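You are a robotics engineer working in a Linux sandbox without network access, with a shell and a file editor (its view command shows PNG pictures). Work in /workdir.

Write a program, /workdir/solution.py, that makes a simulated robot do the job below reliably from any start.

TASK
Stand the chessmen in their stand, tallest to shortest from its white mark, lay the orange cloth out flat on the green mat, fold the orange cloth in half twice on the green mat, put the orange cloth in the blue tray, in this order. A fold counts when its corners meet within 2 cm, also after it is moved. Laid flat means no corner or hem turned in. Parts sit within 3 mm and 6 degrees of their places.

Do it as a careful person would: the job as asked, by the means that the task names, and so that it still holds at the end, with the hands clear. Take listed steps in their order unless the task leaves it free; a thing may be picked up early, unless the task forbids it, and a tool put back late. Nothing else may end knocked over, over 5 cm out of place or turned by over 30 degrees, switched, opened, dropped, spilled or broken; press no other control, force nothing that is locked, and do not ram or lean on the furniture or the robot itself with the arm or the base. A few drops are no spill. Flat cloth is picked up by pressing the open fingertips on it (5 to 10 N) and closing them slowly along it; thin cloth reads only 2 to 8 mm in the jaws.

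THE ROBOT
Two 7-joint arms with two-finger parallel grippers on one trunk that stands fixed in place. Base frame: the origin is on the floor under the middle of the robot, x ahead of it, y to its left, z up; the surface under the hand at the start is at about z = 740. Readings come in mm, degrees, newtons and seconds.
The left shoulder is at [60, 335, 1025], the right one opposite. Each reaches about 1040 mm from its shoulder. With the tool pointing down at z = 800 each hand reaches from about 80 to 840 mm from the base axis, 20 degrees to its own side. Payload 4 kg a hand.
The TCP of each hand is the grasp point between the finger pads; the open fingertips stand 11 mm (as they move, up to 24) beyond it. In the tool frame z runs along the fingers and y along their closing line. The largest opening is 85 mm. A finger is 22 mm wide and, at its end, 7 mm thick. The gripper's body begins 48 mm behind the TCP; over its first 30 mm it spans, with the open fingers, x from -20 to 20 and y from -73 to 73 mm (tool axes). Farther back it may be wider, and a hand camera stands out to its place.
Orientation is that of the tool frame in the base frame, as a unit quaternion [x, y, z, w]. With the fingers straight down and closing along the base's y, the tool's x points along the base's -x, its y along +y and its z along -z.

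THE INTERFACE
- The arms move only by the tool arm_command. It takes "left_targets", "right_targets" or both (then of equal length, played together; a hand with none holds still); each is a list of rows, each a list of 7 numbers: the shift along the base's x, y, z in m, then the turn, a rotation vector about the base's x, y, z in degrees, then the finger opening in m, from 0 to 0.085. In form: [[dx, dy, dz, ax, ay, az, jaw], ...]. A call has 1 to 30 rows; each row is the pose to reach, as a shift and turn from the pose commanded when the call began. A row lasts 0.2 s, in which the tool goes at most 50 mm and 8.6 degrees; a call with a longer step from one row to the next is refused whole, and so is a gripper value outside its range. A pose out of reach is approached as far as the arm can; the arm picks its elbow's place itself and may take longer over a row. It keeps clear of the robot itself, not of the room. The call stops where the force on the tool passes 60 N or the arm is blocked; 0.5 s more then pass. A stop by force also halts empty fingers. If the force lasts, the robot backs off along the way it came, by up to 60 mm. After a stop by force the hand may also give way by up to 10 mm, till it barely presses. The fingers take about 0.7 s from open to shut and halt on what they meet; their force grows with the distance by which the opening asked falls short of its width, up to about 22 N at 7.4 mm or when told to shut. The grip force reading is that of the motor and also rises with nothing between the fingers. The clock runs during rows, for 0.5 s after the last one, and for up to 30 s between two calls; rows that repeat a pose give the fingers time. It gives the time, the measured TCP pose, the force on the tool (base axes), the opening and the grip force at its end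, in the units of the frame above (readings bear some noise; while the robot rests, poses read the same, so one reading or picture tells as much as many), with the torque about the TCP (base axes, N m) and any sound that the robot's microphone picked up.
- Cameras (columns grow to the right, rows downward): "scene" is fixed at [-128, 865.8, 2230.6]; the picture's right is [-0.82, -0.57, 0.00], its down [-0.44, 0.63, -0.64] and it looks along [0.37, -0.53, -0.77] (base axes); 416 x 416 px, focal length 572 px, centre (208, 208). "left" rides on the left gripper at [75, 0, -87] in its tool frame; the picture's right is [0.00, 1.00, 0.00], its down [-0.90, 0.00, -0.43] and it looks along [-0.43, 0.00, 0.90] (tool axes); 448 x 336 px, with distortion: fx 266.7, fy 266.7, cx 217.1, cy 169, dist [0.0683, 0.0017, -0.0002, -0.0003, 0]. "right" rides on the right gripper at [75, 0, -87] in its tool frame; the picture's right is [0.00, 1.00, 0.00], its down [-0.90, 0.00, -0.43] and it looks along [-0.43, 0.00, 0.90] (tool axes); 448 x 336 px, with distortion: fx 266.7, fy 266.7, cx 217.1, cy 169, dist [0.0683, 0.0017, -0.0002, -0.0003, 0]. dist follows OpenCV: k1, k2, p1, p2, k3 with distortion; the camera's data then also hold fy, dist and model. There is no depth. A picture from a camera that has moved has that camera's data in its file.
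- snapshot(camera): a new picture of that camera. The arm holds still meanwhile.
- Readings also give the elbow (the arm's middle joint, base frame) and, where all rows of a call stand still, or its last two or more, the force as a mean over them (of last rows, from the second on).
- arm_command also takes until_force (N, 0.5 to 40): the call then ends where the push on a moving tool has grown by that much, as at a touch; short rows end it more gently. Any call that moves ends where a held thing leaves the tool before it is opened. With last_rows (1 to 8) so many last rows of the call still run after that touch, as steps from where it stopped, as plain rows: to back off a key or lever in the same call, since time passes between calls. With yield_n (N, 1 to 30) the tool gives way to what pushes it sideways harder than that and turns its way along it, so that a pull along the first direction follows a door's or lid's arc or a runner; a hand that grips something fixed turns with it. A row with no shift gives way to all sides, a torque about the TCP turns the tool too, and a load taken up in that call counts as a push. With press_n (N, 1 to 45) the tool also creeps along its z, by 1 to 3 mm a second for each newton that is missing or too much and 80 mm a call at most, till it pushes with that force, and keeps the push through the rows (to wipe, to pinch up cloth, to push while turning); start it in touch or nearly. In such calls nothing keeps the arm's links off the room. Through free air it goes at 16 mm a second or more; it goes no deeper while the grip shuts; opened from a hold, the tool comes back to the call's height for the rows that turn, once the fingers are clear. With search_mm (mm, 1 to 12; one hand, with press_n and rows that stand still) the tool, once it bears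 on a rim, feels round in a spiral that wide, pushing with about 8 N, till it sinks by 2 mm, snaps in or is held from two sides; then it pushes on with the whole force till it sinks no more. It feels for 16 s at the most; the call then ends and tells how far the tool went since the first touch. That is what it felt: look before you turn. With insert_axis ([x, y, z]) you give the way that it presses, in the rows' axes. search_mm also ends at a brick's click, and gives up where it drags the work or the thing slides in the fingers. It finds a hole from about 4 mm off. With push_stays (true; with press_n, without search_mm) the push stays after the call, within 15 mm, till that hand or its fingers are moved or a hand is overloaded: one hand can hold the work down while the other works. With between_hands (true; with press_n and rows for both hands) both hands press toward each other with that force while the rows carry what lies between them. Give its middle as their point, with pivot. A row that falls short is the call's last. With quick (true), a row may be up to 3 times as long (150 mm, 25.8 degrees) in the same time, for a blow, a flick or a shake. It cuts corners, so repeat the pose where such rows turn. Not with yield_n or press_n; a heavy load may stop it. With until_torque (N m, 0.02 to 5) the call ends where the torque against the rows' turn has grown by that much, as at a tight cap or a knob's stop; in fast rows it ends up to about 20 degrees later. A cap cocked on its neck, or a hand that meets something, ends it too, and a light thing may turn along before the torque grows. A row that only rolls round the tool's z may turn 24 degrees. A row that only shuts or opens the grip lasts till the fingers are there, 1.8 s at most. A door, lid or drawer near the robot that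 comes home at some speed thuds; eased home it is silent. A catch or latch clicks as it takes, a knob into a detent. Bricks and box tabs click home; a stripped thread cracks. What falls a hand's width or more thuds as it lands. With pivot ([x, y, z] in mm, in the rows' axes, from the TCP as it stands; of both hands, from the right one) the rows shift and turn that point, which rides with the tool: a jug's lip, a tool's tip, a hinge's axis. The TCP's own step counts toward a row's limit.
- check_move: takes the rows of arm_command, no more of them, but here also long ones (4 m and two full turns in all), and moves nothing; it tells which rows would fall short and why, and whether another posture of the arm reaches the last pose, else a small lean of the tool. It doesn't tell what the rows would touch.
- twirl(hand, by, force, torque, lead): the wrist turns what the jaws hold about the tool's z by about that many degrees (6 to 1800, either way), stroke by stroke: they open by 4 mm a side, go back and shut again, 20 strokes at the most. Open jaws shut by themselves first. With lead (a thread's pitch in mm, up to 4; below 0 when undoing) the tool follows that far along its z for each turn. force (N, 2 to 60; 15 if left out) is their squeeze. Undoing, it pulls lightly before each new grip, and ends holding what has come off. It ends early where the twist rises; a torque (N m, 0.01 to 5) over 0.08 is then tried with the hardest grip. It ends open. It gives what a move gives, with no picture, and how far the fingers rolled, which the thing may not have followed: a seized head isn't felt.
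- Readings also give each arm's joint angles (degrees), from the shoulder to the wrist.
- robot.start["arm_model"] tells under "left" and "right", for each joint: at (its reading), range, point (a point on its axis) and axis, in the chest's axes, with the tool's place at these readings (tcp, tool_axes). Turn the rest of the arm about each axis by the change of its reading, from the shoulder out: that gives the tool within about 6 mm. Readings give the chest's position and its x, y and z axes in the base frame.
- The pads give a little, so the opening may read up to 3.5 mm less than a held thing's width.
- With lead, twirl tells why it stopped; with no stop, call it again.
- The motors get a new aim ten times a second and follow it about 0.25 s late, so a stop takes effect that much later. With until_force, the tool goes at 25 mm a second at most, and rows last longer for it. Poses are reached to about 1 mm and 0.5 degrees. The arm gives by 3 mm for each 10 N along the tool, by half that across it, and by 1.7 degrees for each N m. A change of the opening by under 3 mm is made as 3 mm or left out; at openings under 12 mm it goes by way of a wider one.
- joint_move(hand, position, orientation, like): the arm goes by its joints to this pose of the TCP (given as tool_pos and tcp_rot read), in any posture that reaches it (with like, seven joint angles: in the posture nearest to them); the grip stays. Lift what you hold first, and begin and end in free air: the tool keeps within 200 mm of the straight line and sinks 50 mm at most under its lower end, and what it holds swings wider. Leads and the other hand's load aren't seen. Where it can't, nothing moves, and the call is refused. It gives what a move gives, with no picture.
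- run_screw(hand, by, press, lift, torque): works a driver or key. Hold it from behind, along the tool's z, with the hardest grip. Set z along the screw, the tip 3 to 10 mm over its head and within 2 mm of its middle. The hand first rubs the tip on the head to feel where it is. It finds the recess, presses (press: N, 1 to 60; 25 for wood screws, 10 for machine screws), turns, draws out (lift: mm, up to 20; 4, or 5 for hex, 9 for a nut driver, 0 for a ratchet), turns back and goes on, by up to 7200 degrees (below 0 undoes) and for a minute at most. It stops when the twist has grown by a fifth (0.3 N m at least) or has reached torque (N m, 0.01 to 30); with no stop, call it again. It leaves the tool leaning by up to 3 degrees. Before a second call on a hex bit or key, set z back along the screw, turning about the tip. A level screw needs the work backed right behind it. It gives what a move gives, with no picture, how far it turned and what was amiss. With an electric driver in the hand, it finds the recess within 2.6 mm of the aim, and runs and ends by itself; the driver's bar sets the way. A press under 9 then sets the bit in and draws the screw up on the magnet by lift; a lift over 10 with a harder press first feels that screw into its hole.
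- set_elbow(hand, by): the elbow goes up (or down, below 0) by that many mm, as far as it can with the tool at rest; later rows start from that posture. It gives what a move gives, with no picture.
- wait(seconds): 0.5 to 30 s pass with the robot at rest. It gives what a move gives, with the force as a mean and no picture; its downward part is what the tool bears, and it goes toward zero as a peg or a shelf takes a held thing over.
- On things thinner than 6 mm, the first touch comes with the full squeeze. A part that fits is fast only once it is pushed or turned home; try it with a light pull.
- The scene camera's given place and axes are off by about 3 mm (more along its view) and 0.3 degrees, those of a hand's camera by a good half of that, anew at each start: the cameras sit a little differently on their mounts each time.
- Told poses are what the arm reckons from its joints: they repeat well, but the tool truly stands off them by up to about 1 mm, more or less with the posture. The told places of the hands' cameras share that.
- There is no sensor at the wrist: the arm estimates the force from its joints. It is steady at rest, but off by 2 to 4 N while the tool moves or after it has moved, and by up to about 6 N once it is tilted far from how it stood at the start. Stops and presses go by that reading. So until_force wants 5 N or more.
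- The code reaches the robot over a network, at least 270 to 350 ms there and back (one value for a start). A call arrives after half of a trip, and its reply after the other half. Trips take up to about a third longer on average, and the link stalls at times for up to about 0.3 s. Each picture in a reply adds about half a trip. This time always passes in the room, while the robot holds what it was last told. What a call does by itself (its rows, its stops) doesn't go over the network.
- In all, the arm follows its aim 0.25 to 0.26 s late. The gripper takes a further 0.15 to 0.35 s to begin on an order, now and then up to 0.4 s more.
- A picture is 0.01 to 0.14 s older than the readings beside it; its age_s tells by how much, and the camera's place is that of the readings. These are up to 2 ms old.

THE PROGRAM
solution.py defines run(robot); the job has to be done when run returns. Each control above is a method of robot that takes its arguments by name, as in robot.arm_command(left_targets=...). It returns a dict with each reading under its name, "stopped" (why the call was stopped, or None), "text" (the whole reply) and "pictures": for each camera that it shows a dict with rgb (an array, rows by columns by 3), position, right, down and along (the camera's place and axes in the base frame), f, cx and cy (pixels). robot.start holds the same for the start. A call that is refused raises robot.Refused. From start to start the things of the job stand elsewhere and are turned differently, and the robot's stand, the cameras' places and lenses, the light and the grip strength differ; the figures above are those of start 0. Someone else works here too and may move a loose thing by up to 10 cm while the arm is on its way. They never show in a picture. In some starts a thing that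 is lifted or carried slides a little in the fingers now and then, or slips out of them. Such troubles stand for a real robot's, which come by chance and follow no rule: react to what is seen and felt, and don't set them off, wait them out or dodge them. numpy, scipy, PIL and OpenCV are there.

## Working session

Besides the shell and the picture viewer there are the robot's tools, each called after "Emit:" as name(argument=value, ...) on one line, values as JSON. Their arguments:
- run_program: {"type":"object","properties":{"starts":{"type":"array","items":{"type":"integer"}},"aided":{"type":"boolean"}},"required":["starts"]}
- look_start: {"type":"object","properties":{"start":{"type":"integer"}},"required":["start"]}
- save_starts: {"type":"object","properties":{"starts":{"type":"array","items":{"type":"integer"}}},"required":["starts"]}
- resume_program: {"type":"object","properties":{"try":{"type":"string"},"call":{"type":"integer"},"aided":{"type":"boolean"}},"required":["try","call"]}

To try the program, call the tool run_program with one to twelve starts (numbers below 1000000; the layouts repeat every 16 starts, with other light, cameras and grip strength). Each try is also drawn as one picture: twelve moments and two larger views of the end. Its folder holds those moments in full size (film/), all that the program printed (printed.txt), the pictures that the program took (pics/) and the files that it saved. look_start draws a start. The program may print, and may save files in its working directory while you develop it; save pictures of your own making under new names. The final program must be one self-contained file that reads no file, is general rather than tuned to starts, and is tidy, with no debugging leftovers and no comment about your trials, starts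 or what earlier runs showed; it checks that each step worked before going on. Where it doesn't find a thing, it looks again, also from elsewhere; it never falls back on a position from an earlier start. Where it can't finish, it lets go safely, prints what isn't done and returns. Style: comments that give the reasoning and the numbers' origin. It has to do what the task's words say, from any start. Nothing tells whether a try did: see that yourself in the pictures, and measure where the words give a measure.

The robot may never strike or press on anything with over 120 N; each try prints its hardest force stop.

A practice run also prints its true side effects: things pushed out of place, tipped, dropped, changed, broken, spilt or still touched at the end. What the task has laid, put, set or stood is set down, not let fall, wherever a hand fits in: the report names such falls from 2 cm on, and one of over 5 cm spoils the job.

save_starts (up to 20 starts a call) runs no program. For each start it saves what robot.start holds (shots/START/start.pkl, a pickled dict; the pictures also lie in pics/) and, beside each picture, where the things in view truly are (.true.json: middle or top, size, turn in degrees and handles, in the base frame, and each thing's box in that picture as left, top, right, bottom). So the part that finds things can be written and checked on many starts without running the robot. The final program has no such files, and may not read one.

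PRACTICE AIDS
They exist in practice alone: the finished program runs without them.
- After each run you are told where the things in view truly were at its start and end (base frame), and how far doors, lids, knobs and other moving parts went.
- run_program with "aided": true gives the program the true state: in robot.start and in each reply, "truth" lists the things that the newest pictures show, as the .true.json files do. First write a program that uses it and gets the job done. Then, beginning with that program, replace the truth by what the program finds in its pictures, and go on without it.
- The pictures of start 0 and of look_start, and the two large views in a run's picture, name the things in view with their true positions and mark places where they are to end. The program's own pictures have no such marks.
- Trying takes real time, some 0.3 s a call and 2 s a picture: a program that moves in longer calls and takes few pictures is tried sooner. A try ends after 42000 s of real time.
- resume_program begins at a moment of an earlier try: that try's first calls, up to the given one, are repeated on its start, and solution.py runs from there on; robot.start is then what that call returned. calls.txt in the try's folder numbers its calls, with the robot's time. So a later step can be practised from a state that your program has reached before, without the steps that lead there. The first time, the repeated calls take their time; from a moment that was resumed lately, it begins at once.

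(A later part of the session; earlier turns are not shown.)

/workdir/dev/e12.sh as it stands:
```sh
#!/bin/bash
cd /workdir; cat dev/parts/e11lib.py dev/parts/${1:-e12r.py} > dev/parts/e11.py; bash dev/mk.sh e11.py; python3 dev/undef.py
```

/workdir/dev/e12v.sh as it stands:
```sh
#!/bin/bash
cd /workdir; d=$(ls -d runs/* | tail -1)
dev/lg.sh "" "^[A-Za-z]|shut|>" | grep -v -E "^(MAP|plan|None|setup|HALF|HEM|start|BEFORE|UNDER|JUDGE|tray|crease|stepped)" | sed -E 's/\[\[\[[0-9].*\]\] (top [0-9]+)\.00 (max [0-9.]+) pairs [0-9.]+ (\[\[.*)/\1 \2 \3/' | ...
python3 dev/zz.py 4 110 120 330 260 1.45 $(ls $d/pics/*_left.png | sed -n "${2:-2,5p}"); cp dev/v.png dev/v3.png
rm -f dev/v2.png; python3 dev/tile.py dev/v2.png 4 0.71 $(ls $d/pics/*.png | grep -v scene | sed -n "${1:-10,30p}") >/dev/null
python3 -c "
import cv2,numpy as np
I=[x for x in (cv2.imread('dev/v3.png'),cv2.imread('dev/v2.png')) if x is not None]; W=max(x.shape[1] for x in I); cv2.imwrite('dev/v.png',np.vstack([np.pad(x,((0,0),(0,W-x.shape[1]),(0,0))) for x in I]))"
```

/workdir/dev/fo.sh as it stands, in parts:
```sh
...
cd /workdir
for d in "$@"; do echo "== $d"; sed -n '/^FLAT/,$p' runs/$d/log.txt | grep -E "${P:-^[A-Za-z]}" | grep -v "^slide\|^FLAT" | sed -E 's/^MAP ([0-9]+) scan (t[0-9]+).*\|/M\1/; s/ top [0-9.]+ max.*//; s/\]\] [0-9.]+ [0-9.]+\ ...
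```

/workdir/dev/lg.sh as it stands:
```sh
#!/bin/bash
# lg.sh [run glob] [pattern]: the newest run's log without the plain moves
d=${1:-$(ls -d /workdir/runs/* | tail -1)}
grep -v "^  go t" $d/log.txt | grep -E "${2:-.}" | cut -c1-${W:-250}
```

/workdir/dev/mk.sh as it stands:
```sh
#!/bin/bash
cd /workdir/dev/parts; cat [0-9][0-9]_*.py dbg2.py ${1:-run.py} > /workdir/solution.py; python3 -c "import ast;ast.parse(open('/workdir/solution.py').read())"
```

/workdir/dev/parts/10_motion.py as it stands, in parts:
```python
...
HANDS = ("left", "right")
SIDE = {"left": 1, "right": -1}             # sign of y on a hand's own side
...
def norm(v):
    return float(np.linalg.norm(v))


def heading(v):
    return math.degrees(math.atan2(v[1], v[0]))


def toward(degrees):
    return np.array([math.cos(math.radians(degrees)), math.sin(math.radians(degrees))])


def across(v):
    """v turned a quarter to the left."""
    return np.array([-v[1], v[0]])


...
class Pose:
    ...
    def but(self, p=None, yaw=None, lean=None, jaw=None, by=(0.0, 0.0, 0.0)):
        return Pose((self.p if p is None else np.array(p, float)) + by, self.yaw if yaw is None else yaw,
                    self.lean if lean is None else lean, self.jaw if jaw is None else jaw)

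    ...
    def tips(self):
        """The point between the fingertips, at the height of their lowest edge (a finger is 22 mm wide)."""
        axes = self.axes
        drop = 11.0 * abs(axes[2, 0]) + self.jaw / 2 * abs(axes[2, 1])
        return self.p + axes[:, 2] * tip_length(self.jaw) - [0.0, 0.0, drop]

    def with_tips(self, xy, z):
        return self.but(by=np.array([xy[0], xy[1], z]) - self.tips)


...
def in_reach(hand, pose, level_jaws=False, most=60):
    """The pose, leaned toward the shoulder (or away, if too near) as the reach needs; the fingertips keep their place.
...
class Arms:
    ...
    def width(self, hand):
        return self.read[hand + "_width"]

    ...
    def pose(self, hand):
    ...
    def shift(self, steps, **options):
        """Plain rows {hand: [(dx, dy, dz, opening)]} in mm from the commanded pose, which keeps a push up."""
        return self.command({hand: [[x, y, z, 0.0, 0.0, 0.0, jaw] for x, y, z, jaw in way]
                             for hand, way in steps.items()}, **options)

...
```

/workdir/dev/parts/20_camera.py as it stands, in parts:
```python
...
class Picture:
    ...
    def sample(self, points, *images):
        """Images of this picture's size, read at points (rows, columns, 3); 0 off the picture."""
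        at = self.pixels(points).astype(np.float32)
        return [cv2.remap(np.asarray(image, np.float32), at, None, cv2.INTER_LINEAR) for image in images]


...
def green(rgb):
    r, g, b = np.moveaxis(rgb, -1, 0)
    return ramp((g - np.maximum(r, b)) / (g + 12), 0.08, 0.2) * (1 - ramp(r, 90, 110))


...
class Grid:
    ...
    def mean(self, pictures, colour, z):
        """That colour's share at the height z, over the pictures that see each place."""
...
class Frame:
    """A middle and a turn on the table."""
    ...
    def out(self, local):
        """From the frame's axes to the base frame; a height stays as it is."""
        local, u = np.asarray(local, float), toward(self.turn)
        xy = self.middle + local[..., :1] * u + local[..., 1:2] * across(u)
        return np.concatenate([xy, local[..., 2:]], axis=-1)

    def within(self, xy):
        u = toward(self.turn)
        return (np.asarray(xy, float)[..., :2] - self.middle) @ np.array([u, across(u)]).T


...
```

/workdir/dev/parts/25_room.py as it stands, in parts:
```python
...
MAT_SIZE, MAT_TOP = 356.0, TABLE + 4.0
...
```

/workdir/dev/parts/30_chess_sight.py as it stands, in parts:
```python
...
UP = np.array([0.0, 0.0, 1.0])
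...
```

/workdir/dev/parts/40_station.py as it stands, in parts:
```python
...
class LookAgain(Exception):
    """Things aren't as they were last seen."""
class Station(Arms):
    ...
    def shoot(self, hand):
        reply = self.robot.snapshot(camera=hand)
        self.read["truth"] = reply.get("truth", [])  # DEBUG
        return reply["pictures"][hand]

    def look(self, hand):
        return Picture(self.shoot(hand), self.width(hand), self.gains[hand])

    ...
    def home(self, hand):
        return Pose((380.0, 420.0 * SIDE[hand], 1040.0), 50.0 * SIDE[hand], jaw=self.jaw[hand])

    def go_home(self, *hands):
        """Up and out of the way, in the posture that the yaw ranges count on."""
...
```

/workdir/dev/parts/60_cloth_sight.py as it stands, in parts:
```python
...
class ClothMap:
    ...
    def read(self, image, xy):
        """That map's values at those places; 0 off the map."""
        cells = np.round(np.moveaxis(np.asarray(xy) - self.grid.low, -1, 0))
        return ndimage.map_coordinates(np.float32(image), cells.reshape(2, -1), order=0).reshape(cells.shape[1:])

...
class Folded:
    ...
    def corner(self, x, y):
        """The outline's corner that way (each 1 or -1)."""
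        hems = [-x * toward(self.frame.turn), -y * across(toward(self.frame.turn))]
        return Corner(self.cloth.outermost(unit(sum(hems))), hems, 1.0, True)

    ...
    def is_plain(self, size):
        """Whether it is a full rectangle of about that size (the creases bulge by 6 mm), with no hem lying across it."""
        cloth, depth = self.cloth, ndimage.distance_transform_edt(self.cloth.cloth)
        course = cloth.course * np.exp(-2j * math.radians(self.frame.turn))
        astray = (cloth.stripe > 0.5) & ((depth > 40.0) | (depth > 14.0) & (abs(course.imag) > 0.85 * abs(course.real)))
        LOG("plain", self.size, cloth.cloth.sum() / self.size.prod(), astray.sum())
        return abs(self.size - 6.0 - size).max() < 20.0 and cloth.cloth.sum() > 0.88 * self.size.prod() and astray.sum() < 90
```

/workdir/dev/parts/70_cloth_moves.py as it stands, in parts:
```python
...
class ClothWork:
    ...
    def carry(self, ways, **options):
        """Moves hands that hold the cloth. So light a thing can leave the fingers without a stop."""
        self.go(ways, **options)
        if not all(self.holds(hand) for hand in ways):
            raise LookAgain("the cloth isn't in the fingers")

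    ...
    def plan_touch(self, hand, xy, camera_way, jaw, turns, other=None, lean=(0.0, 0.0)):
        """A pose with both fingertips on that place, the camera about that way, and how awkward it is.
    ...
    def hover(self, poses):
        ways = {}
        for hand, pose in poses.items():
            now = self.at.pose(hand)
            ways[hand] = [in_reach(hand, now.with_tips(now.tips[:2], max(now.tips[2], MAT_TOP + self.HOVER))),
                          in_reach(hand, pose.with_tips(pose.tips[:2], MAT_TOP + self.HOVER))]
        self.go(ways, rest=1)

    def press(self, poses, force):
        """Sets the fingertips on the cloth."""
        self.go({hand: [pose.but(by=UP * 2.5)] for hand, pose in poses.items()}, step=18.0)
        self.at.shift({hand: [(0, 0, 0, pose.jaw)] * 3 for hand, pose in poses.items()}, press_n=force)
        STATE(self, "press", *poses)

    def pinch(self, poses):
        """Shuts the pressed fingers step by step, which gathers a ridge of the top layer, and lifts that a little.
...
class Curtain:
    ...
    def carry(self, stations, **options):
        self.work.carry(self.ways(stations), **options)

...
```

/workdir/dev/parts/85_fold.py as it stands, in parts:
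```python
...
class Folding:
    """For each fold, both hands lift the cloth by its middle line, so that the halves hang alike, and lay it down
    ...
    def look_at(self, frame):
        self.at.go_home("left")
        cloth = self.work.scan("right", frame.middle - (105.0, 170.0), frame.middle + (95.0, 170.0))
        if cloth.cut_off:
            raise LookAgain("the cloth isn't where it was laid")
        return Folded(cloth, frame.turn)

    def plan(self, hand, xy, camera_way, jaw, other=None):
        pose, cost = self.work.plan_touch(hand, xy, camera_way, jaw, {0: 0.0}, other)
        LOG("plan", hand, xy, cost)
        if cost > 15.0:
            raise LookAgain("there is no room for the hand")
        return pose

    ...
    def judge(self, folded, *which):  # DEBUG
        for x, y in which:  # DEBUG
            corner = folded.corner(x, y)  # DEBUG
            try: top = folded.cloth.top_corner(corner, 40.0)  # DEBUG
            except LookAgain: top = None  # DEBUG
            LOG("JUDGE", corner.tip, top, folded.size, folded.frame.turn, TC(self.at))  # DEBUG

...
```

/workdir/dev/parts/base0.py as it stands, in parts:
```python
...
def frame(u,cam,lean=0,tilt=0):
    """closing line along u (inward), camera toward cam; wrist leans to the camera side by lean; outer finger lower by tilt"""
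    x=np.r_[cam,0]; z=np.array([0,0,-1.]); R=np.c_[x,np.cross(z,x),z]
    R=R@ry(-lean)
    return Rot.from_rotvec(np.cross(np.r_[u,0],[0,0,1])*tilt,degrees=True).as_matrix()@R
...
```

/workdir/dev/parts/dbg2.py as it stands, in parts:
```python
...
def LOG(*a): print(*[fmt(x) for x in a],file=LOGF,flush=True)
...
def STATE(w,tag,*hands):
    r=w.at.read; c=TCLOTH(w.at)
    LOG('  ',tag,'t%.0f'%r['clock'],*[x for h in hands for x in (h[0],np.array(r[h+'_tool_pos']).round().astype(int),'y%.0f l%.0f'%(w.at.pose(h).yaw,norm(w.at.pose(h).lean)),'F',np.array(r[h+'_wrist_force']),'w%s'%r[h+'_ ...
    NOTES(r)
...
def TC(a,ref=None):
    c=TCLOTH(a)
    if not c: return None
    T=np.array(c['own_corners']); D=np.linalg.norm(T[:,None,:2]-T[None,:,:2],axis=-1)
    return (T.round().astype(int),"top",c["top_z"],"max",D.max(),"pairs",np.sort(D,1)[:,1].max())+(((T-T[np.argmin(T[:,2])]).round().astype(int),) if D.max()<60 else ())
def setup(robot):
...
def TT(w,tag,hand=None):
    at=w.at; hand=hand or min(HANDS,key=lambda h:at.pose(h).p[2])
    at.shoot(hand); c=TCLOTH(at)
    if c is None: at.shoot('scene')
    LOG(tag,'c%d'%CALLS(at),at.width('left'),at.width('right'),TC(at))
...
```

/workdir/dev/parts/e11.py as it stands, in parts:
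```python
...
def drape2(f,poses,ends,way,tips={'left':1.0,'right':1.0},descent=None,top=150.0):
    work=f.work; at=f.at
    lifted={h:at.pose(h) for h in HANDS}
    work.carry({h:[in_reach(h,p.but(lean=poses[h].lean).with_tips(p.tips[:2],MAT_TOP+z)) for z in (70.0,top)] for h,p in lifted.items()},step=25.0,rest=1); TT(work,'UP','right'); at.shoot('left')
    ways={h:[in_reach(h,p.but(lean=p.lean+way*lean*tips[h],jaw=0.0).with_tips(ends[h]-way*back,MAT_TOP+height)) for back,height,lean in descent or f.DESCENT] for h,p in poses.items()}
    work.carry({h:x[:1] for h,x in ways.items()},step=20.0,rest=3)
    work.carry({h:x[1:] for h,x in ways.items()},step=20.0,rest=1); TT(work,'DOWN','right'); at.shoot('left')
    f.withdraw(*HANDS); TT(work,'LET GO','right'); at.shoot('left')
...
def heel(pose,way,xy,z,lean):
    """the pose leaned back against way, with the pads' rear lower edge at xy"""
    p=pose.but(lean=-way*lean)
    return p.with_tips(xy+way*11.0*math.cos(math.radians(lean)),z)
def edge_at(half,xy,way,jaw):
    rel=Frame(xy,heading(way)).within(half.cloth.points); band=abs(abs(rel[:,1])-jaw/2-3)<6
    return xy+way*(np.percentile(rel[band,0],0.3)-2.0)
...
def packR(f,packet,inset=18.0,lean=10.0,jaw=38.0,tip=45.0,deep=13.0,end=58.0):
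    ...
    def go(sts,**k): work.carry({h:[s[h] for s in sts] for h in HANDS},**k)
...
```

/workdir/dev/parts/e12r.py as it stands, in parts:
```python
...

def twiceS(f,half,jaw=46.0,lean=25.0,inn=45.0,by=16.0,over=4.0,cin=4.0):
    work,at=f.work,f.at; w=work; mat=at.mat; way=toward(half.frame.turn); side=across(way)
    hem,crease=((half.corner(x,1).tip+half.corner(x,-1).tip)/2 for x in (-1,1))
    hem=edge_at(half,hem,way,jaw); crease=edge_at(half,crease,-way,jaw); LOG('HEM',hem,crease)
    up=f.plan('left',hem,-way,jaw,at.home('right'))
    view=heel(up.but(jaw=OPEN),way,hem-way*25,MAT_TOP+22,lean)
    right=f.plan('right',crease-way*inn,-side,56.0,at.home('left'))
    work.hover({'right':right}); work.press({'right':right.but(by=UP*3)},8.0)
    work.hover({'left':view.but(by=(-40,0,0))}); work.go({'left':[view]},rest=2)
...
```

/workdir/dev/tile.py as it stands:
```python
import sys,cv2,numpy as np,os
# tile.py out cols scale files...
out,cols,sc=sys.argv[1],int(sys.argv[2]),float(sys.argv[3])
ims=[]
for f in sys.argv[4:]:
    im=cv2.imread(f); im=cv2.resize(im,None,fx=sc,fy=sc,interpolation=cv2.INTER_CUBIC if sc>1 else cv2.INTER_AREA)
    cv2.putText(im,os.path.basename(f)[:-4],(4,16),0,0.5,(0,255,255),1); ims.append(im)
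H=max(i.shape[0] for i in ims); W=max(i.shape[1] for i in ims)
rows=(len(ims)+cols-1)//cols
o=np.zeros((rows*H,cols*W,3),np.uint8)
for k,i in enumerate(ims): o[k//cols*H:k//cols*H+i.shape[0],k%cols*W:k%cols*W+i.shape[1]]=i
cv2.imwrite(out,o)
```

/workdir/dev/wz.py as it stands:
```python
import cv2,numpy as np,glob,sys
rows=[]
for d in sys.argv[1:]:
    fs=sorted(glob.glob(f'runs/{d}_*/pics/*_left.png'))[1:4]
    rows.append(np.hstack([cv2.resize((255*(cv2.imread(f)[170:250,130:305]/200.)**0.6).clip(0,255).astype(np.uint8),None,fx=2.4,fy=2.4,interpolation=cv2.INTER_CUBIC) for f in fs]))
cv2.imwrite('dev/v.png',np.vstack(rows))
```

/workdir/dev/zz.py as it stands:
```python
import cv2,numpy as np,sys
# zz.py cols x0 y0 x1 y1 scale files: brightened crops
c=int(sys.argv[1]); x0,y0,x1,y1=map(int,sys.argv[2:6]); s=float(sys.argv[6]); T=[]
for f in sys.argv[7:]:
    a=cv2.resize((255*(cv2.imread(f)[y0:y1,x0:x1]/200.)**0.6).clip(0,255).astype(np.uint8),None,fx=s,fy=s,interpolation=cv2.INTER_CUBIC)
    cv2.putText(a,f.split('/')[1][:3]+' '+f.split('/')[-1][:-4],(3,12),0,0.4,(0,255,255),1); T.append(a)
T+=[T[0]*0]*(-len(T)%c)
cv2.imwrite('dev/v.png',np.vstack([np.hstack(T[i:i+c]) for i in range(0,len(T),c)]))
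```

```bash
cd /workdir; d=$(ls -d runs/* | tail -1); dev/lg.sh "" "^R|>" | cut -c1-150; python3 dev/zz.py 3 60 130 380 290 1.35 $d/pics/*_left.png
```

```text
R pinched c594 85.20 1.90 [[[501 -237 749] [497 57 745] [482 32 745] [496 -211 755]] top 773.00 max 294.03 pairs 29.15]
R 20 5 0 c597 85.20 1.90 [[[501 -237 749] [497 57 745] [478 32 745] [495 -213 754]] top 789.00 max 294.03 pairs 31.40]
R 20 20 0 c600 85.20 1.90 [[[501 -237 749] [497 57 745] [476 29 745] [492 -208 757]] top 803.00 max 294.03 pairs 35.00]
R 20 20 10 c602 85.20 1.90 [[[501 -237 749] [497 57 745] [476 21 745] [490 -201 757]] top 804.00 max 294.03 pairs 41.68]
R 20 35 10 c604 85.20 1.90 [[[501 -237 749] [497 57 745] [476 18 745] [487 -195 755]] top 819.00 max 294.03 pairs 44.29]
R back c607 85.20 1.90 [[[501 -237 749] [497 57 745] [472 24 745] [487 -195 756]] top 784.00 max 294.03 pairs 44.27]
```

View /workdir/dev/v.png

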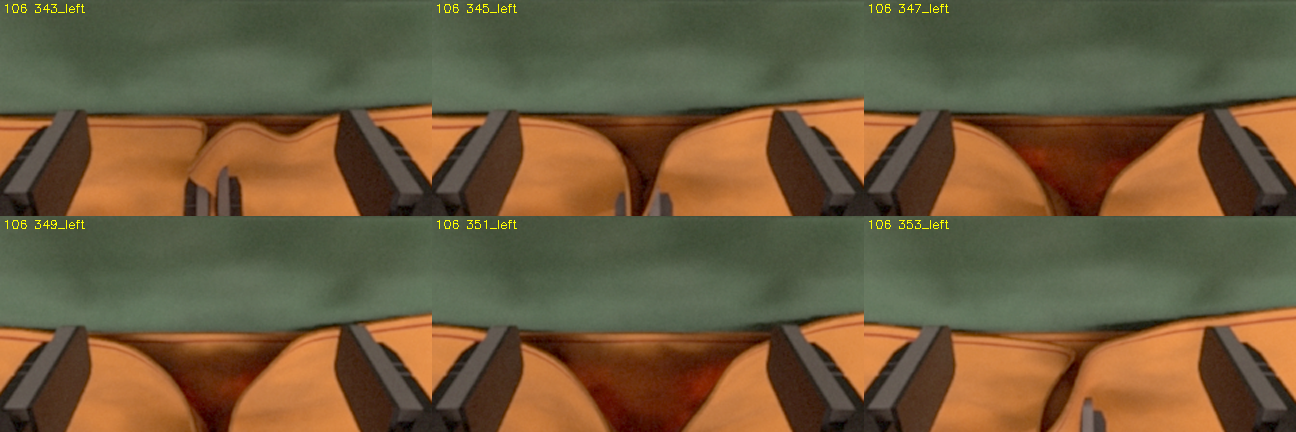

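```bash
cd /workdir; python3 - <<'EOF'
s=open('dev/parts/e12r.py').read()
z=s[:s.index('def twiceS')]
open('dev/parts/e13r.py','w').write(z+'''
def twiceE(f,half,jaw=46.0,lean=15.0,inn=55.0,over=7.0,cin=4.0,regrip=True):
    work,at=f.work,f.at; w=work; mat=at.mat; way=toward(half.frame.turn); side=across(way)
    hem,crease=((half.corner(x,1).tip+half.corner(x,-1).tip)/2 for x in (-1,1))
    hem=edge_at(half,hem,way,jaw); crease=edge_at(half,crease,-way,jaw); LOG('HEM',hem,crease)
    up=f.plan('left',hem,-way,jaw,at.home('right'))
    view=heel(up,way,hem-way*25,MAT_TOP+10,lean)
    right=f.plan('right',hem+way*inn,way,jaw,at.home('left'))
    work.hover({'right':right}); work.press({'right':right},7.0)
    at.shift({'right':[(0,0,0,j) for j in (38.0,28.0,14.0,0.0,0.0,0.0)]},press_n=7.0)
    at.shift({'right':[(0,0,z,0.0) for z in (3.0,3.0,3.0)]})
    R=at.pose('right'); Rp=lambda l,z,j=0.0:R.but(lean=way*l,jaw=j).with_tips(R.tips[:2],MAT_TOP+z)
    work.carry({'right':[Rp(20,25)]},step=8.0,rest=1)
    work.hover({'left':view.but(by=(-40,0,0))}); work.go({'left':[view]},rest=2)
    pic=at.look('left'); fr=Frame(hem,heading(way)); d=np.arange(-12.0,30.0,0.25); ys=np.array([-10,-5,5,10.0])
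    share,=pic.sample(fr.out(np.stack([*np.meshgrid(d,ys),np.full((len(ys),len(d)),MAT_TOP+0.5)],-1)),green(pic.soft)); e=(share>0.5).cumprod(axis=1).sum(axis=1)*0.25-12; LOG('EDGE',e); e=np.median(e)
    left=heel(up,way,hem+way*(e+over-11.0),MAT_TOP+1.5,0.0).but(lean=-way*lean); left=heel(up,way,hem+way*(e+3.0),MAT_TOP+1.5,lean)
    work.go({'left':[left.but(by=(*way*-22.0,4.0)),left.but(by=UP*4)]},step=5.0,rest=2); work.press({'left':left},7.0); TT(w,'stepped','left')
    at.shift({'left':[(0,0,0,j) for j in (38.0,28.0,14.0,0.0,0.0,0.0)]},press_n=7.0); STATE(work,'shut',*HANDS)
    at.shift({'left':[(0,0,z,0.0) for z in (3.0,3.0,5.0,5.0)]}); TT(w,'L PINCHED','left')
    L=at.pose('left')
    work.go({'right':[Rp(10,8)]},step=6.0,rest=1); TT(w,'R low','left')
    work.go({'right':[Rp(10,8,26.0),Rp(10,8,26.0),Rp(10,3,26.0)]},step=6.0,rest=2)
    if regrip:
        work.go({'right':[Rp(10,3,14.0),Rp(10,3,0.0)]},rest=3); work.go({'right':[Rp(10,8)]},rest=1); TT(w,'R again','left')
        Lp=lambda x,z,j:L.but(lean=-way*22,jaw=j).with_tips(L.tips[:2]+way*x,MAT_TOP+z)
        work.go({'left':[L.but(jaw=30.0),L.but(jaw=30.0),Lp(-22,4,40.0),Lp(-22,4,40.0)]},step=8.0,rest=2); TT(w,'L off','left')
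        work.go({'left':[Lp(-22,30,40.0),Lp(4,30,40.0),Lp(4,5,40.0),Lp(4,5,28.0),Lp(4,5,14.0),Lp(4,5,0.0)]},step=12.0,rest=3); TT(w,'L again','left')
        work.go({'right':[Rp(10,8,26.0)]},rest=3)
    work.go({'right':[Rp(10,45,26.0)]})
    right,cost=work.plan_touch('right',crease-way*cin,way,jaw,{0:0.0},None)
    work.go({'right':[right.but(by=UP*45),right.but(by=UP*22)]},rest=1); pic=at.look('right')
    fr=Frame(crease,heading(way)); d=np.arange(30.0,-30.0,-0.25); ys=np.array([-14,-10,10,14.0])
    share,=pic.sample(fr.out(np.stack([*np.meshgrid(d,ys),np.full((len(ys),len(d)),MAT_TOP+4.0)],-1)),green(pic.soft)); c=30-(share>0.5).cumprod(axis=1).sum(axis=1)*0.25; LOG('CREASE',c)
    right=right.but(by=(*way*(np.median(c)-2.0),0.0)); work.pinch({'right':right}); TT(work,'PINCHED','right')
    onward=np.clip(crease[1]+60.0,*half.frame.within(crease)[1]-half.frame.within(mat.middle)[1]+(-5.0,55.0))
    ends={h:at.pose(h).tips[:2]-side*onward-way*30.0 for h in HANDS}
    poses={'left':left.but(lean=-way*22.0),'right':right.but(lean=(0.0,0.0))}
    drape2(f,poses,ends,-side,descent=((175.0,138.0,0.0),(140.0,118.0,5.0),(100.0,90.0,20.0),(60.0,52.0,35.0),(30.0,26.0,45.0),(0.0,12.0,45.0)))
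    work.go({h:[in_reach(h,at.pose(h).but(lean=p.lean,by=(0.0,120.0*SIDE[h],120.0)))] for h,p in poses.items()})
    packet=f.look_at(Frame(half.frame.out((-30.0,65.0-onward)),half.frame.turn))
    f.judge(packet,(-1,1)); packet.is_plain(f.HALF)
    if (TC(at) or [0]*5)[4]>40: raise LookAgain('bad')
    return packet
def run(robot):
    at,w=setup(robot); f=Folding(w)
    half=f.look_at(Frame(at.mat.out((-40.0,-7.0)),0.0)); TT(w,'HALF','right')
    try:
        p=twiceE(f,half); packR(f,p)
    except LookAgain as why: print(why); LOG('FAILED',why)
''')
EOF
bash dev/e12.sh e13r.py
```

```text
(no output)
```

Emit:
resume_program(try="063_start58", call=276, aided=true)

```text
start 58: the program ran to its end; ended at 629 s after 38 calls; force stops 0; side effects: polishing cloth is still touched; picture: runs/107_start58/film.png
truly, at the start (base frame, mm): walnut display stand middle [637.0, 287.0, 750.0], turned -81.0 degrees; brass king middle [475.0, 137.0, 780.0], turned -68.0 degrees; brass queen middle [476.0, 380.0, 775.0], turned 122.0 degrees; brass bishop middle [550.0, 230.0, 770.0], turned -24.0 degrees; brass rook middle [550.0, 143.0, 765.0], turned 138.0 degrees; brass pawn middle [481.0, 196.0, 761.0], turned 138.0 degrees; brass pawn middle [460.0, 331.0, 761.0], turned -12.0 degrees; orange cloth middle [835.0, -335.0, 758.0], its own corners [[755.0, -291.0, 749.0], [752.0, -386.0, 751.0], [935.0, -331.0, 741.0], [875.0, -206.0, 741.0]], 35% lying open; green mat top [612.0, -80.0, 744.0], turned 90.0 degrees; blue tray top [556.0, -390.0, 744.0], turned 85.0 degrees; blue tray middle [556.0, -390.0, 752.0], turned -95.0 degrees
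truly, at the end (base frame, mm): walnut display stand middle [637.0, 288.0, 750.0], turned -82.0 degrees; brass king middle [622.0, 392.0, 792.0], turned -52.0 degrees; brass queen middle [628.0, 350.0, 787.0], turned 142.0 degrees; brass bishop middle [634.0, 309.0, 782.0], turned -4.0 degrees; brass rook middle [640.0, 267.0, 777.0], turned 157.0 degrees; brass pawn middle [646.0, 226.0, 773.0], turned 155.0 degrees; brass pawn middle [652.0, 184.0, 773.0], turned 4.0 degrees; orange cloth middle [554.0, -92.0, 749.0], its own corners [[493.0, -218.0, 751.0], [488.0, 37.0, 745.0], [455.0, -14.0, 745.0], [478.0, -191.0, 753.0]], 44% lying open; green mat top [612.0, -80.0, 744.0], turned 90.0 degrees; blue tray top [556.0, -390.0, 744.0], turned 85.0 degrees; blue tray middle [556.0, -390.0, 752.0], turned -95.0 degrees
stopped in row 2 (right hand): the arm was blocked (hand on the other arm); the commanded pose is now the measured one
```

```bash
cd /workdir; bash dev/e12v.sh '14,15p;18p;22p;30,33p' '1,8p'
```

```text
EDGE [-12. -10.8 0.2 0. ]
  shut t606 l [499 -89 770] y0 l15 F [-1.4 1.8 7.7] w2.4 r [556 -89 794] y-180 l20 F [-0.2 -0.3 0.8] w1.9
L PINCHED c608 2.40 1.90 [[[488 -218 750] [485 39 745] [464 1 745] [477 -179 753]] top 795.00 max 257.02 pairs 43.42]
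R low c610 2.40 1.90 [[[488 -218 751] [485 38 746] [463 1 746] [476 -181 754]] top 781.00 max 256.02 pairs 43.05]
R again c616 2.40 3.10 [[[492 -217 752] [487 37 745] [463 -3 745] [479 -181 753]] top 784.00 max 254.05 pairs 46.65]
L off c620 40.00 2.90 [[[492 -217 751] [488 37 745] [458 -20 750] [479 -184 753]] top 789.00 max 254.03 pairs 64.41]
L again c624 0.00 2.90 [[[492 -217 751] [488 37 745] [456 -17 745] [479 -185 753]] top 789.00 max 254.03 pairs 62.77]
 > stops so far: 1
 > stopped in row 2 (right hand): the arm was blocked (hand on the other arm); the commanded pose is now the measured one
FAILED stopped in row 2 (right hand): the arm was blocked (hand on the other arm); the commanded pose is now the measured oneTraceback (most recent call last):
  File "/workdir/dev/tile.py", line 8, in <module>
    H=max(i.shape[0] for i in ims); W=max(i.shape[1] for i in ims)
ValueError: max() iterable argument is empty
[ WARN:0@0.014] global loadsave.cpp:275 findDecoder imread_('dev/v2.png'): can't open/read file: check file path/integrity
```

View /workdir/dev/v.png

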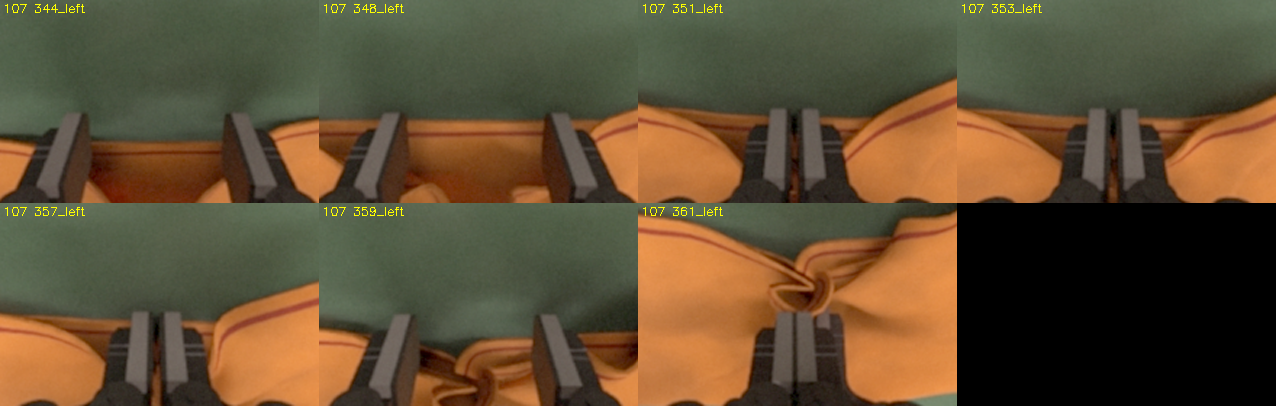

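```bash
cd /workdir; for r in 095 096 097 098 099 100 101; do echo == $r; dev/lg.sh runs/${r}_start58 "GAPS|wedged|rolled|^PINCHED |^LET GO c|^UP" | head -9 | sed -E 's/ top [0-9.]+ max/ max/; s/pairs.*//' | cut -c1-125; done; python3 dev/wz.py 095 096 098 099; python3 - <<'EOF'
import cv2
a=cv2.imread('/workdir/dev/v.png'); cv2.imwrite('/workdir/dev/v.png',a)
EOF
```

```text
== 095
  wedged t589 l [495 -88 768] y0 l20 F [-3.8 -1.4 1.8] w46.4
  rolled t591 l [501 -89 768] y-0 l9 F [-4.2 -0.2 7.8] w46.8
PINCHED c612 2.90 5.20 [[[500 -216 747] [498 40 745] [498 37 747] [500 -210 756]] max 256.01 
UP c615 2.90 5.20 [[[501 -176 747] [503 -2 745] [503 -5 747] [499 -173 747]] max 174.01 
LET GO c629 21.60 22.10 [[[500 29 745] [500 36 749] [498 26 749] [490 8 745]] max 29.73 
UP c682 3.10 3.60 [[[519 -17 745] [524 -10 746] [525 -29 749] [510 -40 745]] max 33.11 
LET GO c699 22.10 22.30 [[[488 -469 746] [495 -469 745] [489 -450 745] [483 -456 754]] max 19.92 
== 096
  wedged t588 l [495 -90 768] y0 l20 F [-3. -0.4 2.8] w46.8
  rolled t591 l [501 -91 767] y0 l9 F [-3.2 0.7 6.1] w46.8
PINCHED c612 2.40 1.90 [[[515 -232 747] [509 55 745] [502 37 747] [508 -213 756]] max 287.06 
UP c615 2.40 1.90 [[[592 -167 747] [562 -30 745] [503 -72 771] [501 -101 775]] max 140.25 
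LET GO c628 22.30 21.60 [[[612 0 745] [591 50 745] [507 27 746] [496 21 745]] max 117.89 
== 097
GAPS [14.2 15.2 15.5 15.2] hem at [495.8 -89. ] tips z 744.32
  wedged t588 l [492 -90 768] y0 l25 F [-2.5 -0.7 2.2] w46.4
  rolled t591 l [501 -90 770] y0 l25 F [-0.6 -0.9 -0.7] w46.4
  rolled t592 l [502 -90 770] y0 l25 F [-4.5 0.4 6.7] w46.8
PINCHED c613 3.60 1.60 [[[507 -216 747] [500 38 745] [502 37 747] [508 -213 756]] max 254.10 
UP c617 3.60 1.60 [[[503 -97 763] [502 -84 762] [504 -76 767] [508 -104 770]] max 28.28 
LET GO c630 21.60 21.60 [[[505 32 745] [502 33 747] [504 30 749] [504 24 745]] max 9.22 
UP c680 5.20 13.70 [[[503 -60 775] [511 -53 774] [505 -45 802] [511 -71 776]] max 26.68 
LET GO c697 22.10 21.60 [[[477 -462 749] [490 -464 745] [476 -432 745] [486 -464 759]] max 34.93 
== 098
GAPS [13.8 14. 15. 14.8] hem at [495.6 -88.9] tips z 744.29
  wedged t588 l [493 -90 768] y0 l25 F [-2.4 -0.4 2.8] w46.4
  rolled t591 l [502 -89 769] y0 l25 F [0.4 -1.5 -1. ] w46.4
  rolled t592 l [503 -90 768] y0 l25 F [-3.5 0.4 7. ] w46.8
PINCHED c613 3.60 10.00 [[[502 -217 747] [495 37 745] [497 35 747] [506 -212 756]] max 254.10 
UP c616 3.60 10.00 [[[504 -94 764] [490 -88 765] [493 -64 777] [507 -99 773]] max 37.70 
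LET GO c629 22.30 21.60 [[[498 33 745] [489 31 746] [490 22 748] [496 21 745]] max 13.60 
== 099
GAPS [14.2 14.8 15.8 15.2] hem at [495.6 -89.2] tips z 744.27
  wedged t588 l [493 -89 768] y-0 l25 F [-0.3 -0.9 0.3] w46.4
  rolled t590 l [501 -89 770] y0 l25 F [-1. -1.1 -0.3] w46.4
  rolled t592 l [502 -90 769] y0 l25 F [-3.7 0.8 6.1] w46.8
PINCHED c608 2.40 2.40 [[[514 -232 750] [499 47 745] [499 36 747] [510 -213 756]] max 279.40 
UP c611 2.40 2.40 [[[571 -150 751] [566 -32 745] [508 -77 765] [505 -101 767]] max 118.11 
LET GO c624 22.30 22.30 [[[564 -14 745] [559 31 745] [470 53 745] [491 55 745]] max 115.43 
== 100
GAPS [23.8 24. 24. 23.5] hem at [495.5 -89.1] tips z 744.22 dips [31.2]
  wedged t588 l [497 -89 767] y0 l10 F [-2. -0.7 2.1] w46.4
GAPS [11.2 11.5 11.8 11.8] hem at [501.1 -89.1] tips z 744.33 dips [18.2 23.5 35.2]
GAPS [10.2 10.2 10.8 10.8] hem at [499.9 -88.9] tips z 745.94 dips [13.2 21.2]
  rolled t595 l [504 -90 769] y0 l25 F [-3.9 -0.6 7. ] w46.8
GAPS [-2.5 -2.5 -0.2 0.2] hem at [501.2 -89.6] tips z 745.48 dips [6.8 18.2]
PINCHED c615 3.10 9.20 [[[496 -215 748] [497 31 745] [499 32 746] [498 -206 756]] max 247.02 
UP c619 3.10 9.20 [[[497 -108 769] [512 -99 765] [506 -85 768] [499 -117 780]] max 32.76 
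LET GO c632 22.10 22.10 [[[459 55 745] [479 57 747] [477 55 748] [464 34 745]] max 27.46 
== 101
GAPS [15.8 15.8 15.8 16. ] hem at [496.6 -88.9] tips z 744.25 dips [24.8]
  wedged t588 l [495 -89 769] y0 l22 F [-2.3 -1.1 1.8] w33.1
GAPS [5.5 5.5 5.8 6. ] hem at [499. -89.3] tips z 743.95 dips [12.5 19.8]
  rolled t593 l [503 -89 769] y0 l22 F [-6.2 1.9 9.6] w34.0
GAPS [4.8 4.8 4.5 4.8] hem at [505.8 -88.8] tips z 743.93 dips [10.8 22. ]
PINCHED c608 2.40 0.00 [[[507 -234 748] [499 56 745] [493 33 746] [502 -212 756]] max 290.11 
```

View /workdir/dev/v.png

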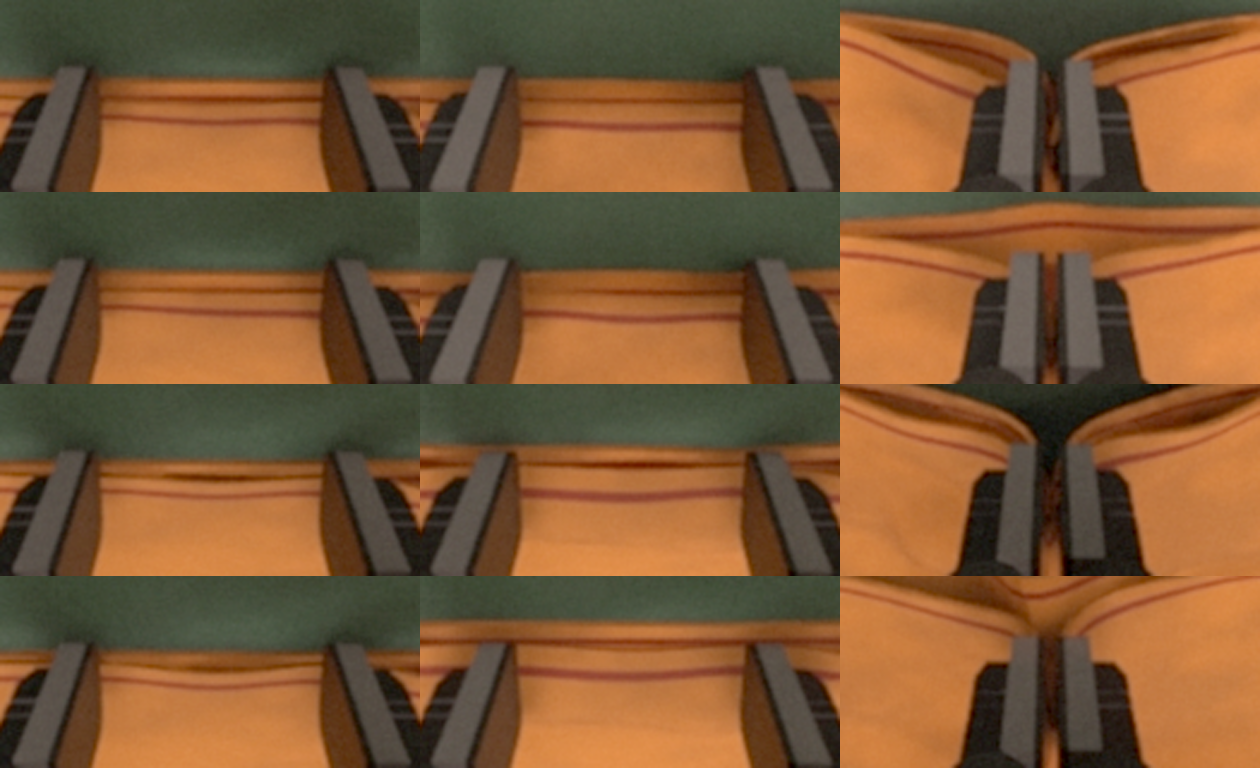

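```bash
cd /workdir; cat > dev/parts/e14lib.py <<'EOF'
def twiceV(f,half,jaw=46.0,wedge=10.0,lean=28.0,over=2.0,cin=3.0,end=9.5):
    work,at=f.work,f.at; w=work; mat=at.mat; way=toward(half.frame.turn); side=across(way)
    hem,crease=((half.corner(x,1).tip+half.corner(x,-1).tip)/2 for x in (-1,1))
    hem=edge_at(half,hem,way,jaw); crease=edge_at(half,crease,-way,jaw); LOG('HEM',hem,crease)
    at.go_home('right')
    up=f.plan('left',hem,-way,jaw)
    def heel_xy():
        now=at.pose('left'); return now.tips[:2]-way*11*math.cos(math.radians(norm(now.lean)))
    def gap(tag):
        pic=at.look('left'); fr=Frame(heel_xy(),heading(way)); d=np.arange(-14.0,45.0,0.25)
        pts=fr.out(np.stack([*np.meshgrid(d,(-16.0,-13.0,13.0,16.0)),np.full((4,len(d)),MAT_TOP+0.5)],-1))
        share,=pic.sample(pts,green(pic.soft)); gaps=(share>0.5).cumprod(axis=1).sum(axis=1)*0.25-14; e=np.median(gaps)
        g,=pic.sample(pts,pic.rgb[...,1].copy()); dips=[]
        for h in (g[:2].mean(axis=0),g[2:].mean(axis=0)): dips.append(d[[i for i in range(8,len(d)-8) if h[i]==h[i-8:i+9].min() and min(h[i-8],h[i+8])-h[i]>2 and d[i]>e+2]]-e)
        LOG('GAPS',tag,gaps,'at',fr.out((e,0.0))[0],'z',at.pose('left').tips[2],'dips',*dips); return e
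    left=heel(up,way,hem-way*27.0,MAT_TOP,wedge)
    work.hover({'left':left}); work.press({'left':left},3.0); e=gap('start'); floor=at.pose('left').tips[2]
    for k in range(3):
        n=max(int((e-end)/2),1)
        at.shift({'left':[(*way*(e-end)*min(k/n,1),0,jaw) for k in range(1,n+3)]},press_n=3.0); e=gap('wedged')
        if e<13.0: break
    xy=heel_xy()
    work.go({'left':[heel(up,way,xy,floor+5.0,wedge),heel(up,way,xy+way*(e-3),floor+5.0,lean)]},step=6.0,rest=2); e=gap('lifted'); xy=heel_xy()+way*e
    left=heel(up,way,xy+way*over,floor+1.8,lean)
    work.go({'left':[left.but(by=UP*3.2),left]},step=3.0,rest=2)
    at.shift({'left':[(0,0,0,jaw)]*3},press_n=7.0); gap('stepped')
    right,cost=work.plan_touch('right',crease-way*cin,way,jaw,{0:0.0},None)
    work.hover({'right':right}); work.press({'right':right},7.0)
    at.shift({h:[(0,0,0,j) for j in (38.0,28.0,14.0,0.0,0.0,0.0)] for h in HANDS},press_n=7.0); STATE(work,'shut',*HANDS)
    at.shift({h:[(0,0,z,0.0) for z in (3.0,3.0,6.0,10.0,10.0)] for h in HANDS}); TT(work,'PINCHED','left'); at.shoot('right')
    if not 1.4<at.width('right')<5.0:
        work.go({'right':[at.pose('right').but(jaw=jaw)]*3+[right.but(by=UP*30)]},rest=2); work.pinch({'right':right}); TT(work,'PINCHED again','right')
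    onward=np.clip(crease[1]+60.0,*half.frame.within(crease)[1]-half.frame.within(mat.middle)[1]+(-5.0,55.0))
    ends={h:at.pose(h).tips[:2]-side*onward-way*30.0 for h in HANDS}
    poses={'left':left.but(lean=-way*22.0),'right':right.but(lean=(0.0,0.0))}
    drape2(f,poses,ends,-side,descent=((175.0,138.0,0.0),(140.0,118.0,5.0),(100.0,90.0,20.0),(60.0,52.0,35.0),(30.0,26.0,45.0),(0.0,12.0,45.0)))
    work.go({h:[in_reach(h,at.pose(h).but(lean=p.lean,by=(0.0,120.0*SIDE[h],120.0)))] for h,p in poses.items()})
    packet=f.look_at(Frame(half.frame.out((-30.0,65.0-onward)),half.frame.turn))
    f.judge(packet,(-1,1)); packet.is_plain(f.HALF)
    if (TC(at) or [0]*5)[4]>40: raise LookAgain('bad')
    return packet
EOF
cat > dev/parts/e14r.py <<'EOF'
def run(robot):
    at,w=setup(robot); f=Folding(w)
    half=f.look_at(Frame(at.mat.out((-40.0,-7.0)),0.0)); TT(w,'HALF','right')
    try:
        p=twiceV(f,half); packR(f,p)
    except LookAgain as why: print(why); LOG('FAILED',why)
EOF
cat > dev/e14.sh <<'EOF'
#!/bin/bash
cd /workdir; cat dev/parts/e11lib.py dev/parts/e14lib.py dev/parts/${1:-e14r.py} > dev/parts/e11.py; bash dev/mk.sh e11.py; python3 dev/undef.py
EOF
bash dev/e14.sh
```

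```text
(no output)
```

Emit:
resume_program(try="063_start58", call=276, aided=true)

```text
start 58: the program ran to its end; ended at 631 s after 36 calls; force stops 0; side effects: polishing cloth is still touched; picture: runs/108_start58/film.png
truly, at the start (base frame, mm): walnut display stand middle [637.0, 287.0, 750.0], turned -81.0 degrees; brass king middle [475.0, 137.0, 780.0], turned -68.0 degrees; brass queen middle [476.0, 380.0, 775.0], turned 122.0 degrees; brass bishop middle [550.0, 230.0, 770.0], turned -24.0 degrees; brass rook middle [550.0, 143.0, 765.0], turned 138.0 degrees; brass pawn middle [481.0, 196.0, 761.0], turned 138.0 degrees; brass pawn middle [460.0, 331.0, 761.0], turned -12.0 degrees; orange cloth middle [835.0, -335.0, 758.0], its own corners [[755.0, -291.0, 749.0], [752.0, -386.0, 751.0], [935.0, -331.0, 741.0], [875.0, -206.0, 741.0]], 35% lying open; green mat top [612.0, -80.0, 744.0], turned 90.0 degrees; blue tray top [556.0, -390.0, 744.0], turned 85.0 degrees; blue tray middle [556.0, -390.0, 752.0], turned -95.0 degrees
truly, at the end (base frame, mm): walnut display stand middle [637.0, 288.0, 750.0], turned -82.0 degrees; brass king middle [622.0, 392.0, 792.0], turned -52.0 degrees; brass queen middle [628.0, 350.0, 787.0], turned 142.0 degrees; brass bishop middle [634.0, 309.0, 782.0], turned -4.0 degrees; brass rook middle [640.0, 267.0, 777.0], turned 157.0 degrees; brass pawn middle [646.0, 226.0, 773.0], turned 155.0 degrees; brass pawn middle [652.0, 184.0, 773.0], turned 4.0 degrees; orange cloth middle [598.0, -80.0, 828.0], its own corners [[567.0, -118.0, 745.0], [572.0, -60.0, 745.0], [571.0, -68.0, 748.0], [557.0, -110.0, 748.0]], 11% lying open; green mat top [612.0, -80.0, 744.0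], turned 90.0 degrees; blue tray top [556.0, -390.0, 744.0], turned 85.0 degrees; blue tray middle [556.0, -390.0, 752.0], turned -95.0 degrees; chessmen leaflet middle [886.0, 220.0, 873.0], turned -90.0 degrees
the cloth isn't in the fingers
```

```bash
cd /workdir; bash dev/e12v.sh '13p;19p;27,36p' '2,5p' 2>&1
```

```text
GAPS start [0.2 -8.2 -10. -12.8] at 457.27 z 744.16 dips [14.4 37.6 45.6] [38.4 46.6]
GAPS wedged [-6.5 -14. -3.5 -2. ] at 446.53 z 744.18 dips [47.8] []
GAPS lifted [-14. -14. -14. -14.] at 426.41 z 745.07 dips [2.5] [3.]
GAPS stepped [-14. -14. -14. -14.] at 415.81 z 742.92 dips [11.2] [11.5]
  shut t608 l [429 -90 769] y-1 l28 F [-3.3 0.5 6.4] w0.0 r [645 -89 770] y-180 l1 F [0.5 -2.1 5.9] w9.6
PINCHED c610 0.00 5.50 [[[511 -237 748] [508 60 745] [510 50 747] [513 -223 757]] top 774.00 max 297.02 pairs 14.14]
PINCHED again c628 0.00 2.40 [[[539 -230 748] [529 57 745] [530 47 747] [537 -216 757]] top 804.00 max 287.17 pairs 14.14]
FAILED the cloth isn't in the fingers
```

View /workdir/dev/v.png

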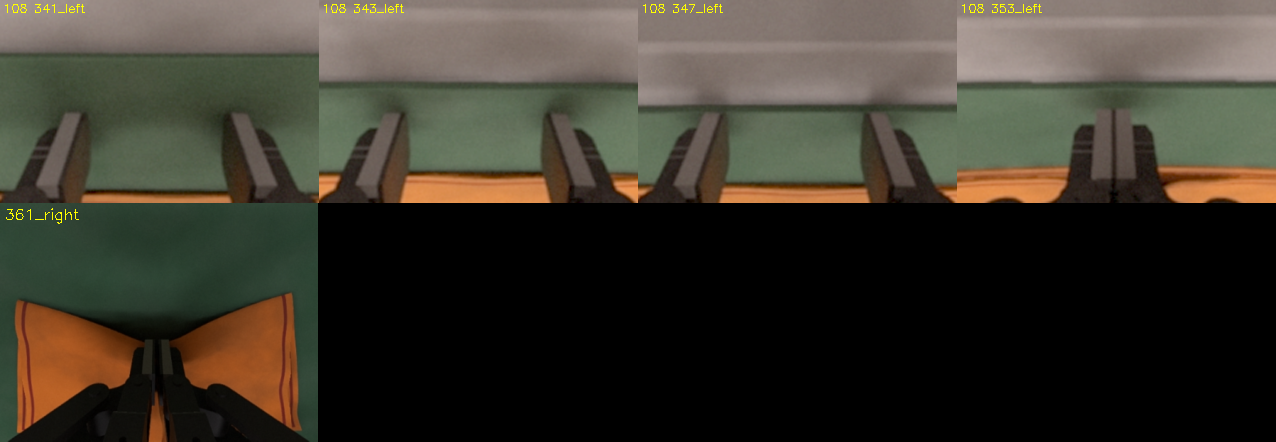

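```bash
cd /workdir; sed -i 's/share,=pic.sample(pts,green(pic.soft)); gaps=(share>0.5)/share,=pic.sample(pts,(pic.soft[...,0]+5)\/(pic.soft[...,1]+5)); gaps=(share<1.3)/' dev/parts/e14lib.py; bash dev/e14.sh
```

```text
(no output)
```

Emit:
resume_program(try="063_start58", call=276, aided=true)

```text
start 58: the program ran to its end; ended at 653 s after 47 calls; force stops 0; side effects: none; picture: runs/109_start58/film.png
truly, at the start (base frame, mm): walnut display stand middle [637.0, 287.0, 750.0], turned -81.0 degrees; brass king middle [475.0, 137.0, 780.0], turned -68.0 degrees; brass queen middle [476.0, 380.0, 775.0], turned 122.0 degrees; brass bishop middle [550.0, 230.0, 770.0], turned -24.0 degrees; brass rook middle [550.0, 143.0, 765.0], turned 138.0 degrees; brass pawn middle [481.0, 196.0, 761.0], turned 138.0 degrees; brass pawn middle [460.0, 331.0, 761.0], turned -12.0 degrees; orange cloth middle [835.0, -335.0, 758.0], its own corners [[755.0, -291.0, 749.0], [752.0, -386.0, 751.0], [935.0, -331.0, 741.0], [875.0, -206.0, 741.0]], 35% lying open; green mat top [612.0, -80.0, 744.0], turned 90.0 degrees; blue tray top [556.0, -390.0, 744.0], turned 85.0 degrees; blue tray middle [556.0, -390.0, 752.0], turned -95.0 degrees
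truly, at the end (base frame, mm): walnut display stand middle [637.0, 288.0, 750.0], turned -82.0 degrees; brass king middle [622.0, 392.0, 792.0], turned -52.0 degrees; brass queen middle [628.0, 350.0, 787.0], turned 142.0 degrees; brass bishop middle [634.0, 309.0, 782.0], turned -4.0 degrees; brass rook middle [640.0, 267.0, 777.0], turned 157.0 degrees; brass pawn middle [646.0, 226.0, 773.0], turned 155.0 degrees; brass pawn middle [652.0, 184.0, 773.0], turned 4.0 degrees; orange cloth middle [570.0, -2.0, 761.0], its own corners [[574.0, -9.0, 745.0], [565.0, 33.0, 745.0], [467.0, 54.0, 745.0], [482.0, 48.0, 745.0]], 28% lying open; green mat top [612.0, -80.0, 744.0], turned 90.0 degrees; red tape gun middle [509.0, 697.0, 769.0], turned 5.0 degrees; blue tray middle [556.0, -390.0, 752.0], turned -95.0 degrees
bad
```

```bash
cd /workdir; bash dev/e12v.sh '13p;19p;27,36p' '2,5p' 2>&1
```

```text
GAPS start [29. 29. 30. 29.8] at 495.33 z 744.22 dips [7.4] [8.4]
GAPS wedged [12. 11.8 12. 12. ] at 497.16 z 744.21 dips [7.2 20.8] [7.2 11. 20.2]
GAPS lifted [2.2 2.2 2.5 2.5] at 497.39 z 747.94 dips [5.9 13.1] [6.1 14.4]
GAPS stepped [-4.2 -4. -3.5 -3.2] at 497.55 z 744.73 dips [4.2 11.8] [4.5 12. ]
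  shut t613 l [505 -89 771] y0 l28 F [0.1 0.8 8.2] w3.1 r [644 -88 770] y-180 l0 F [-1.8 -2.7 7.5] w1.9
PINCHED c615 2.90 1.90 [[[501 -215 748] [499 46 745] [500 40 747] [502 -206 754]] top 768.00 max 261.01 pairs 9.06]
UP c618 2.40 1.90 [[[552 -118 750] [574 -24 745] [500 -92 763] [507 -107 767]] top 912.00 max 106.67 pairs 96.54]
DOWN c627 2.40 1.90 [[[574 -9 745] [565 33 745] [470 53 746] [483 48 745]] top 810.00 max 121.08 pairs 42.95]
LET GO c631 22.30 22.10 [[[574 -9 745] [565 33 745] [467 54 745] [482 48 745]] top 804.00 max 124.17 pairs 42.95]
plain [201.5 152.5] 0.82 1
FAILED bad
```

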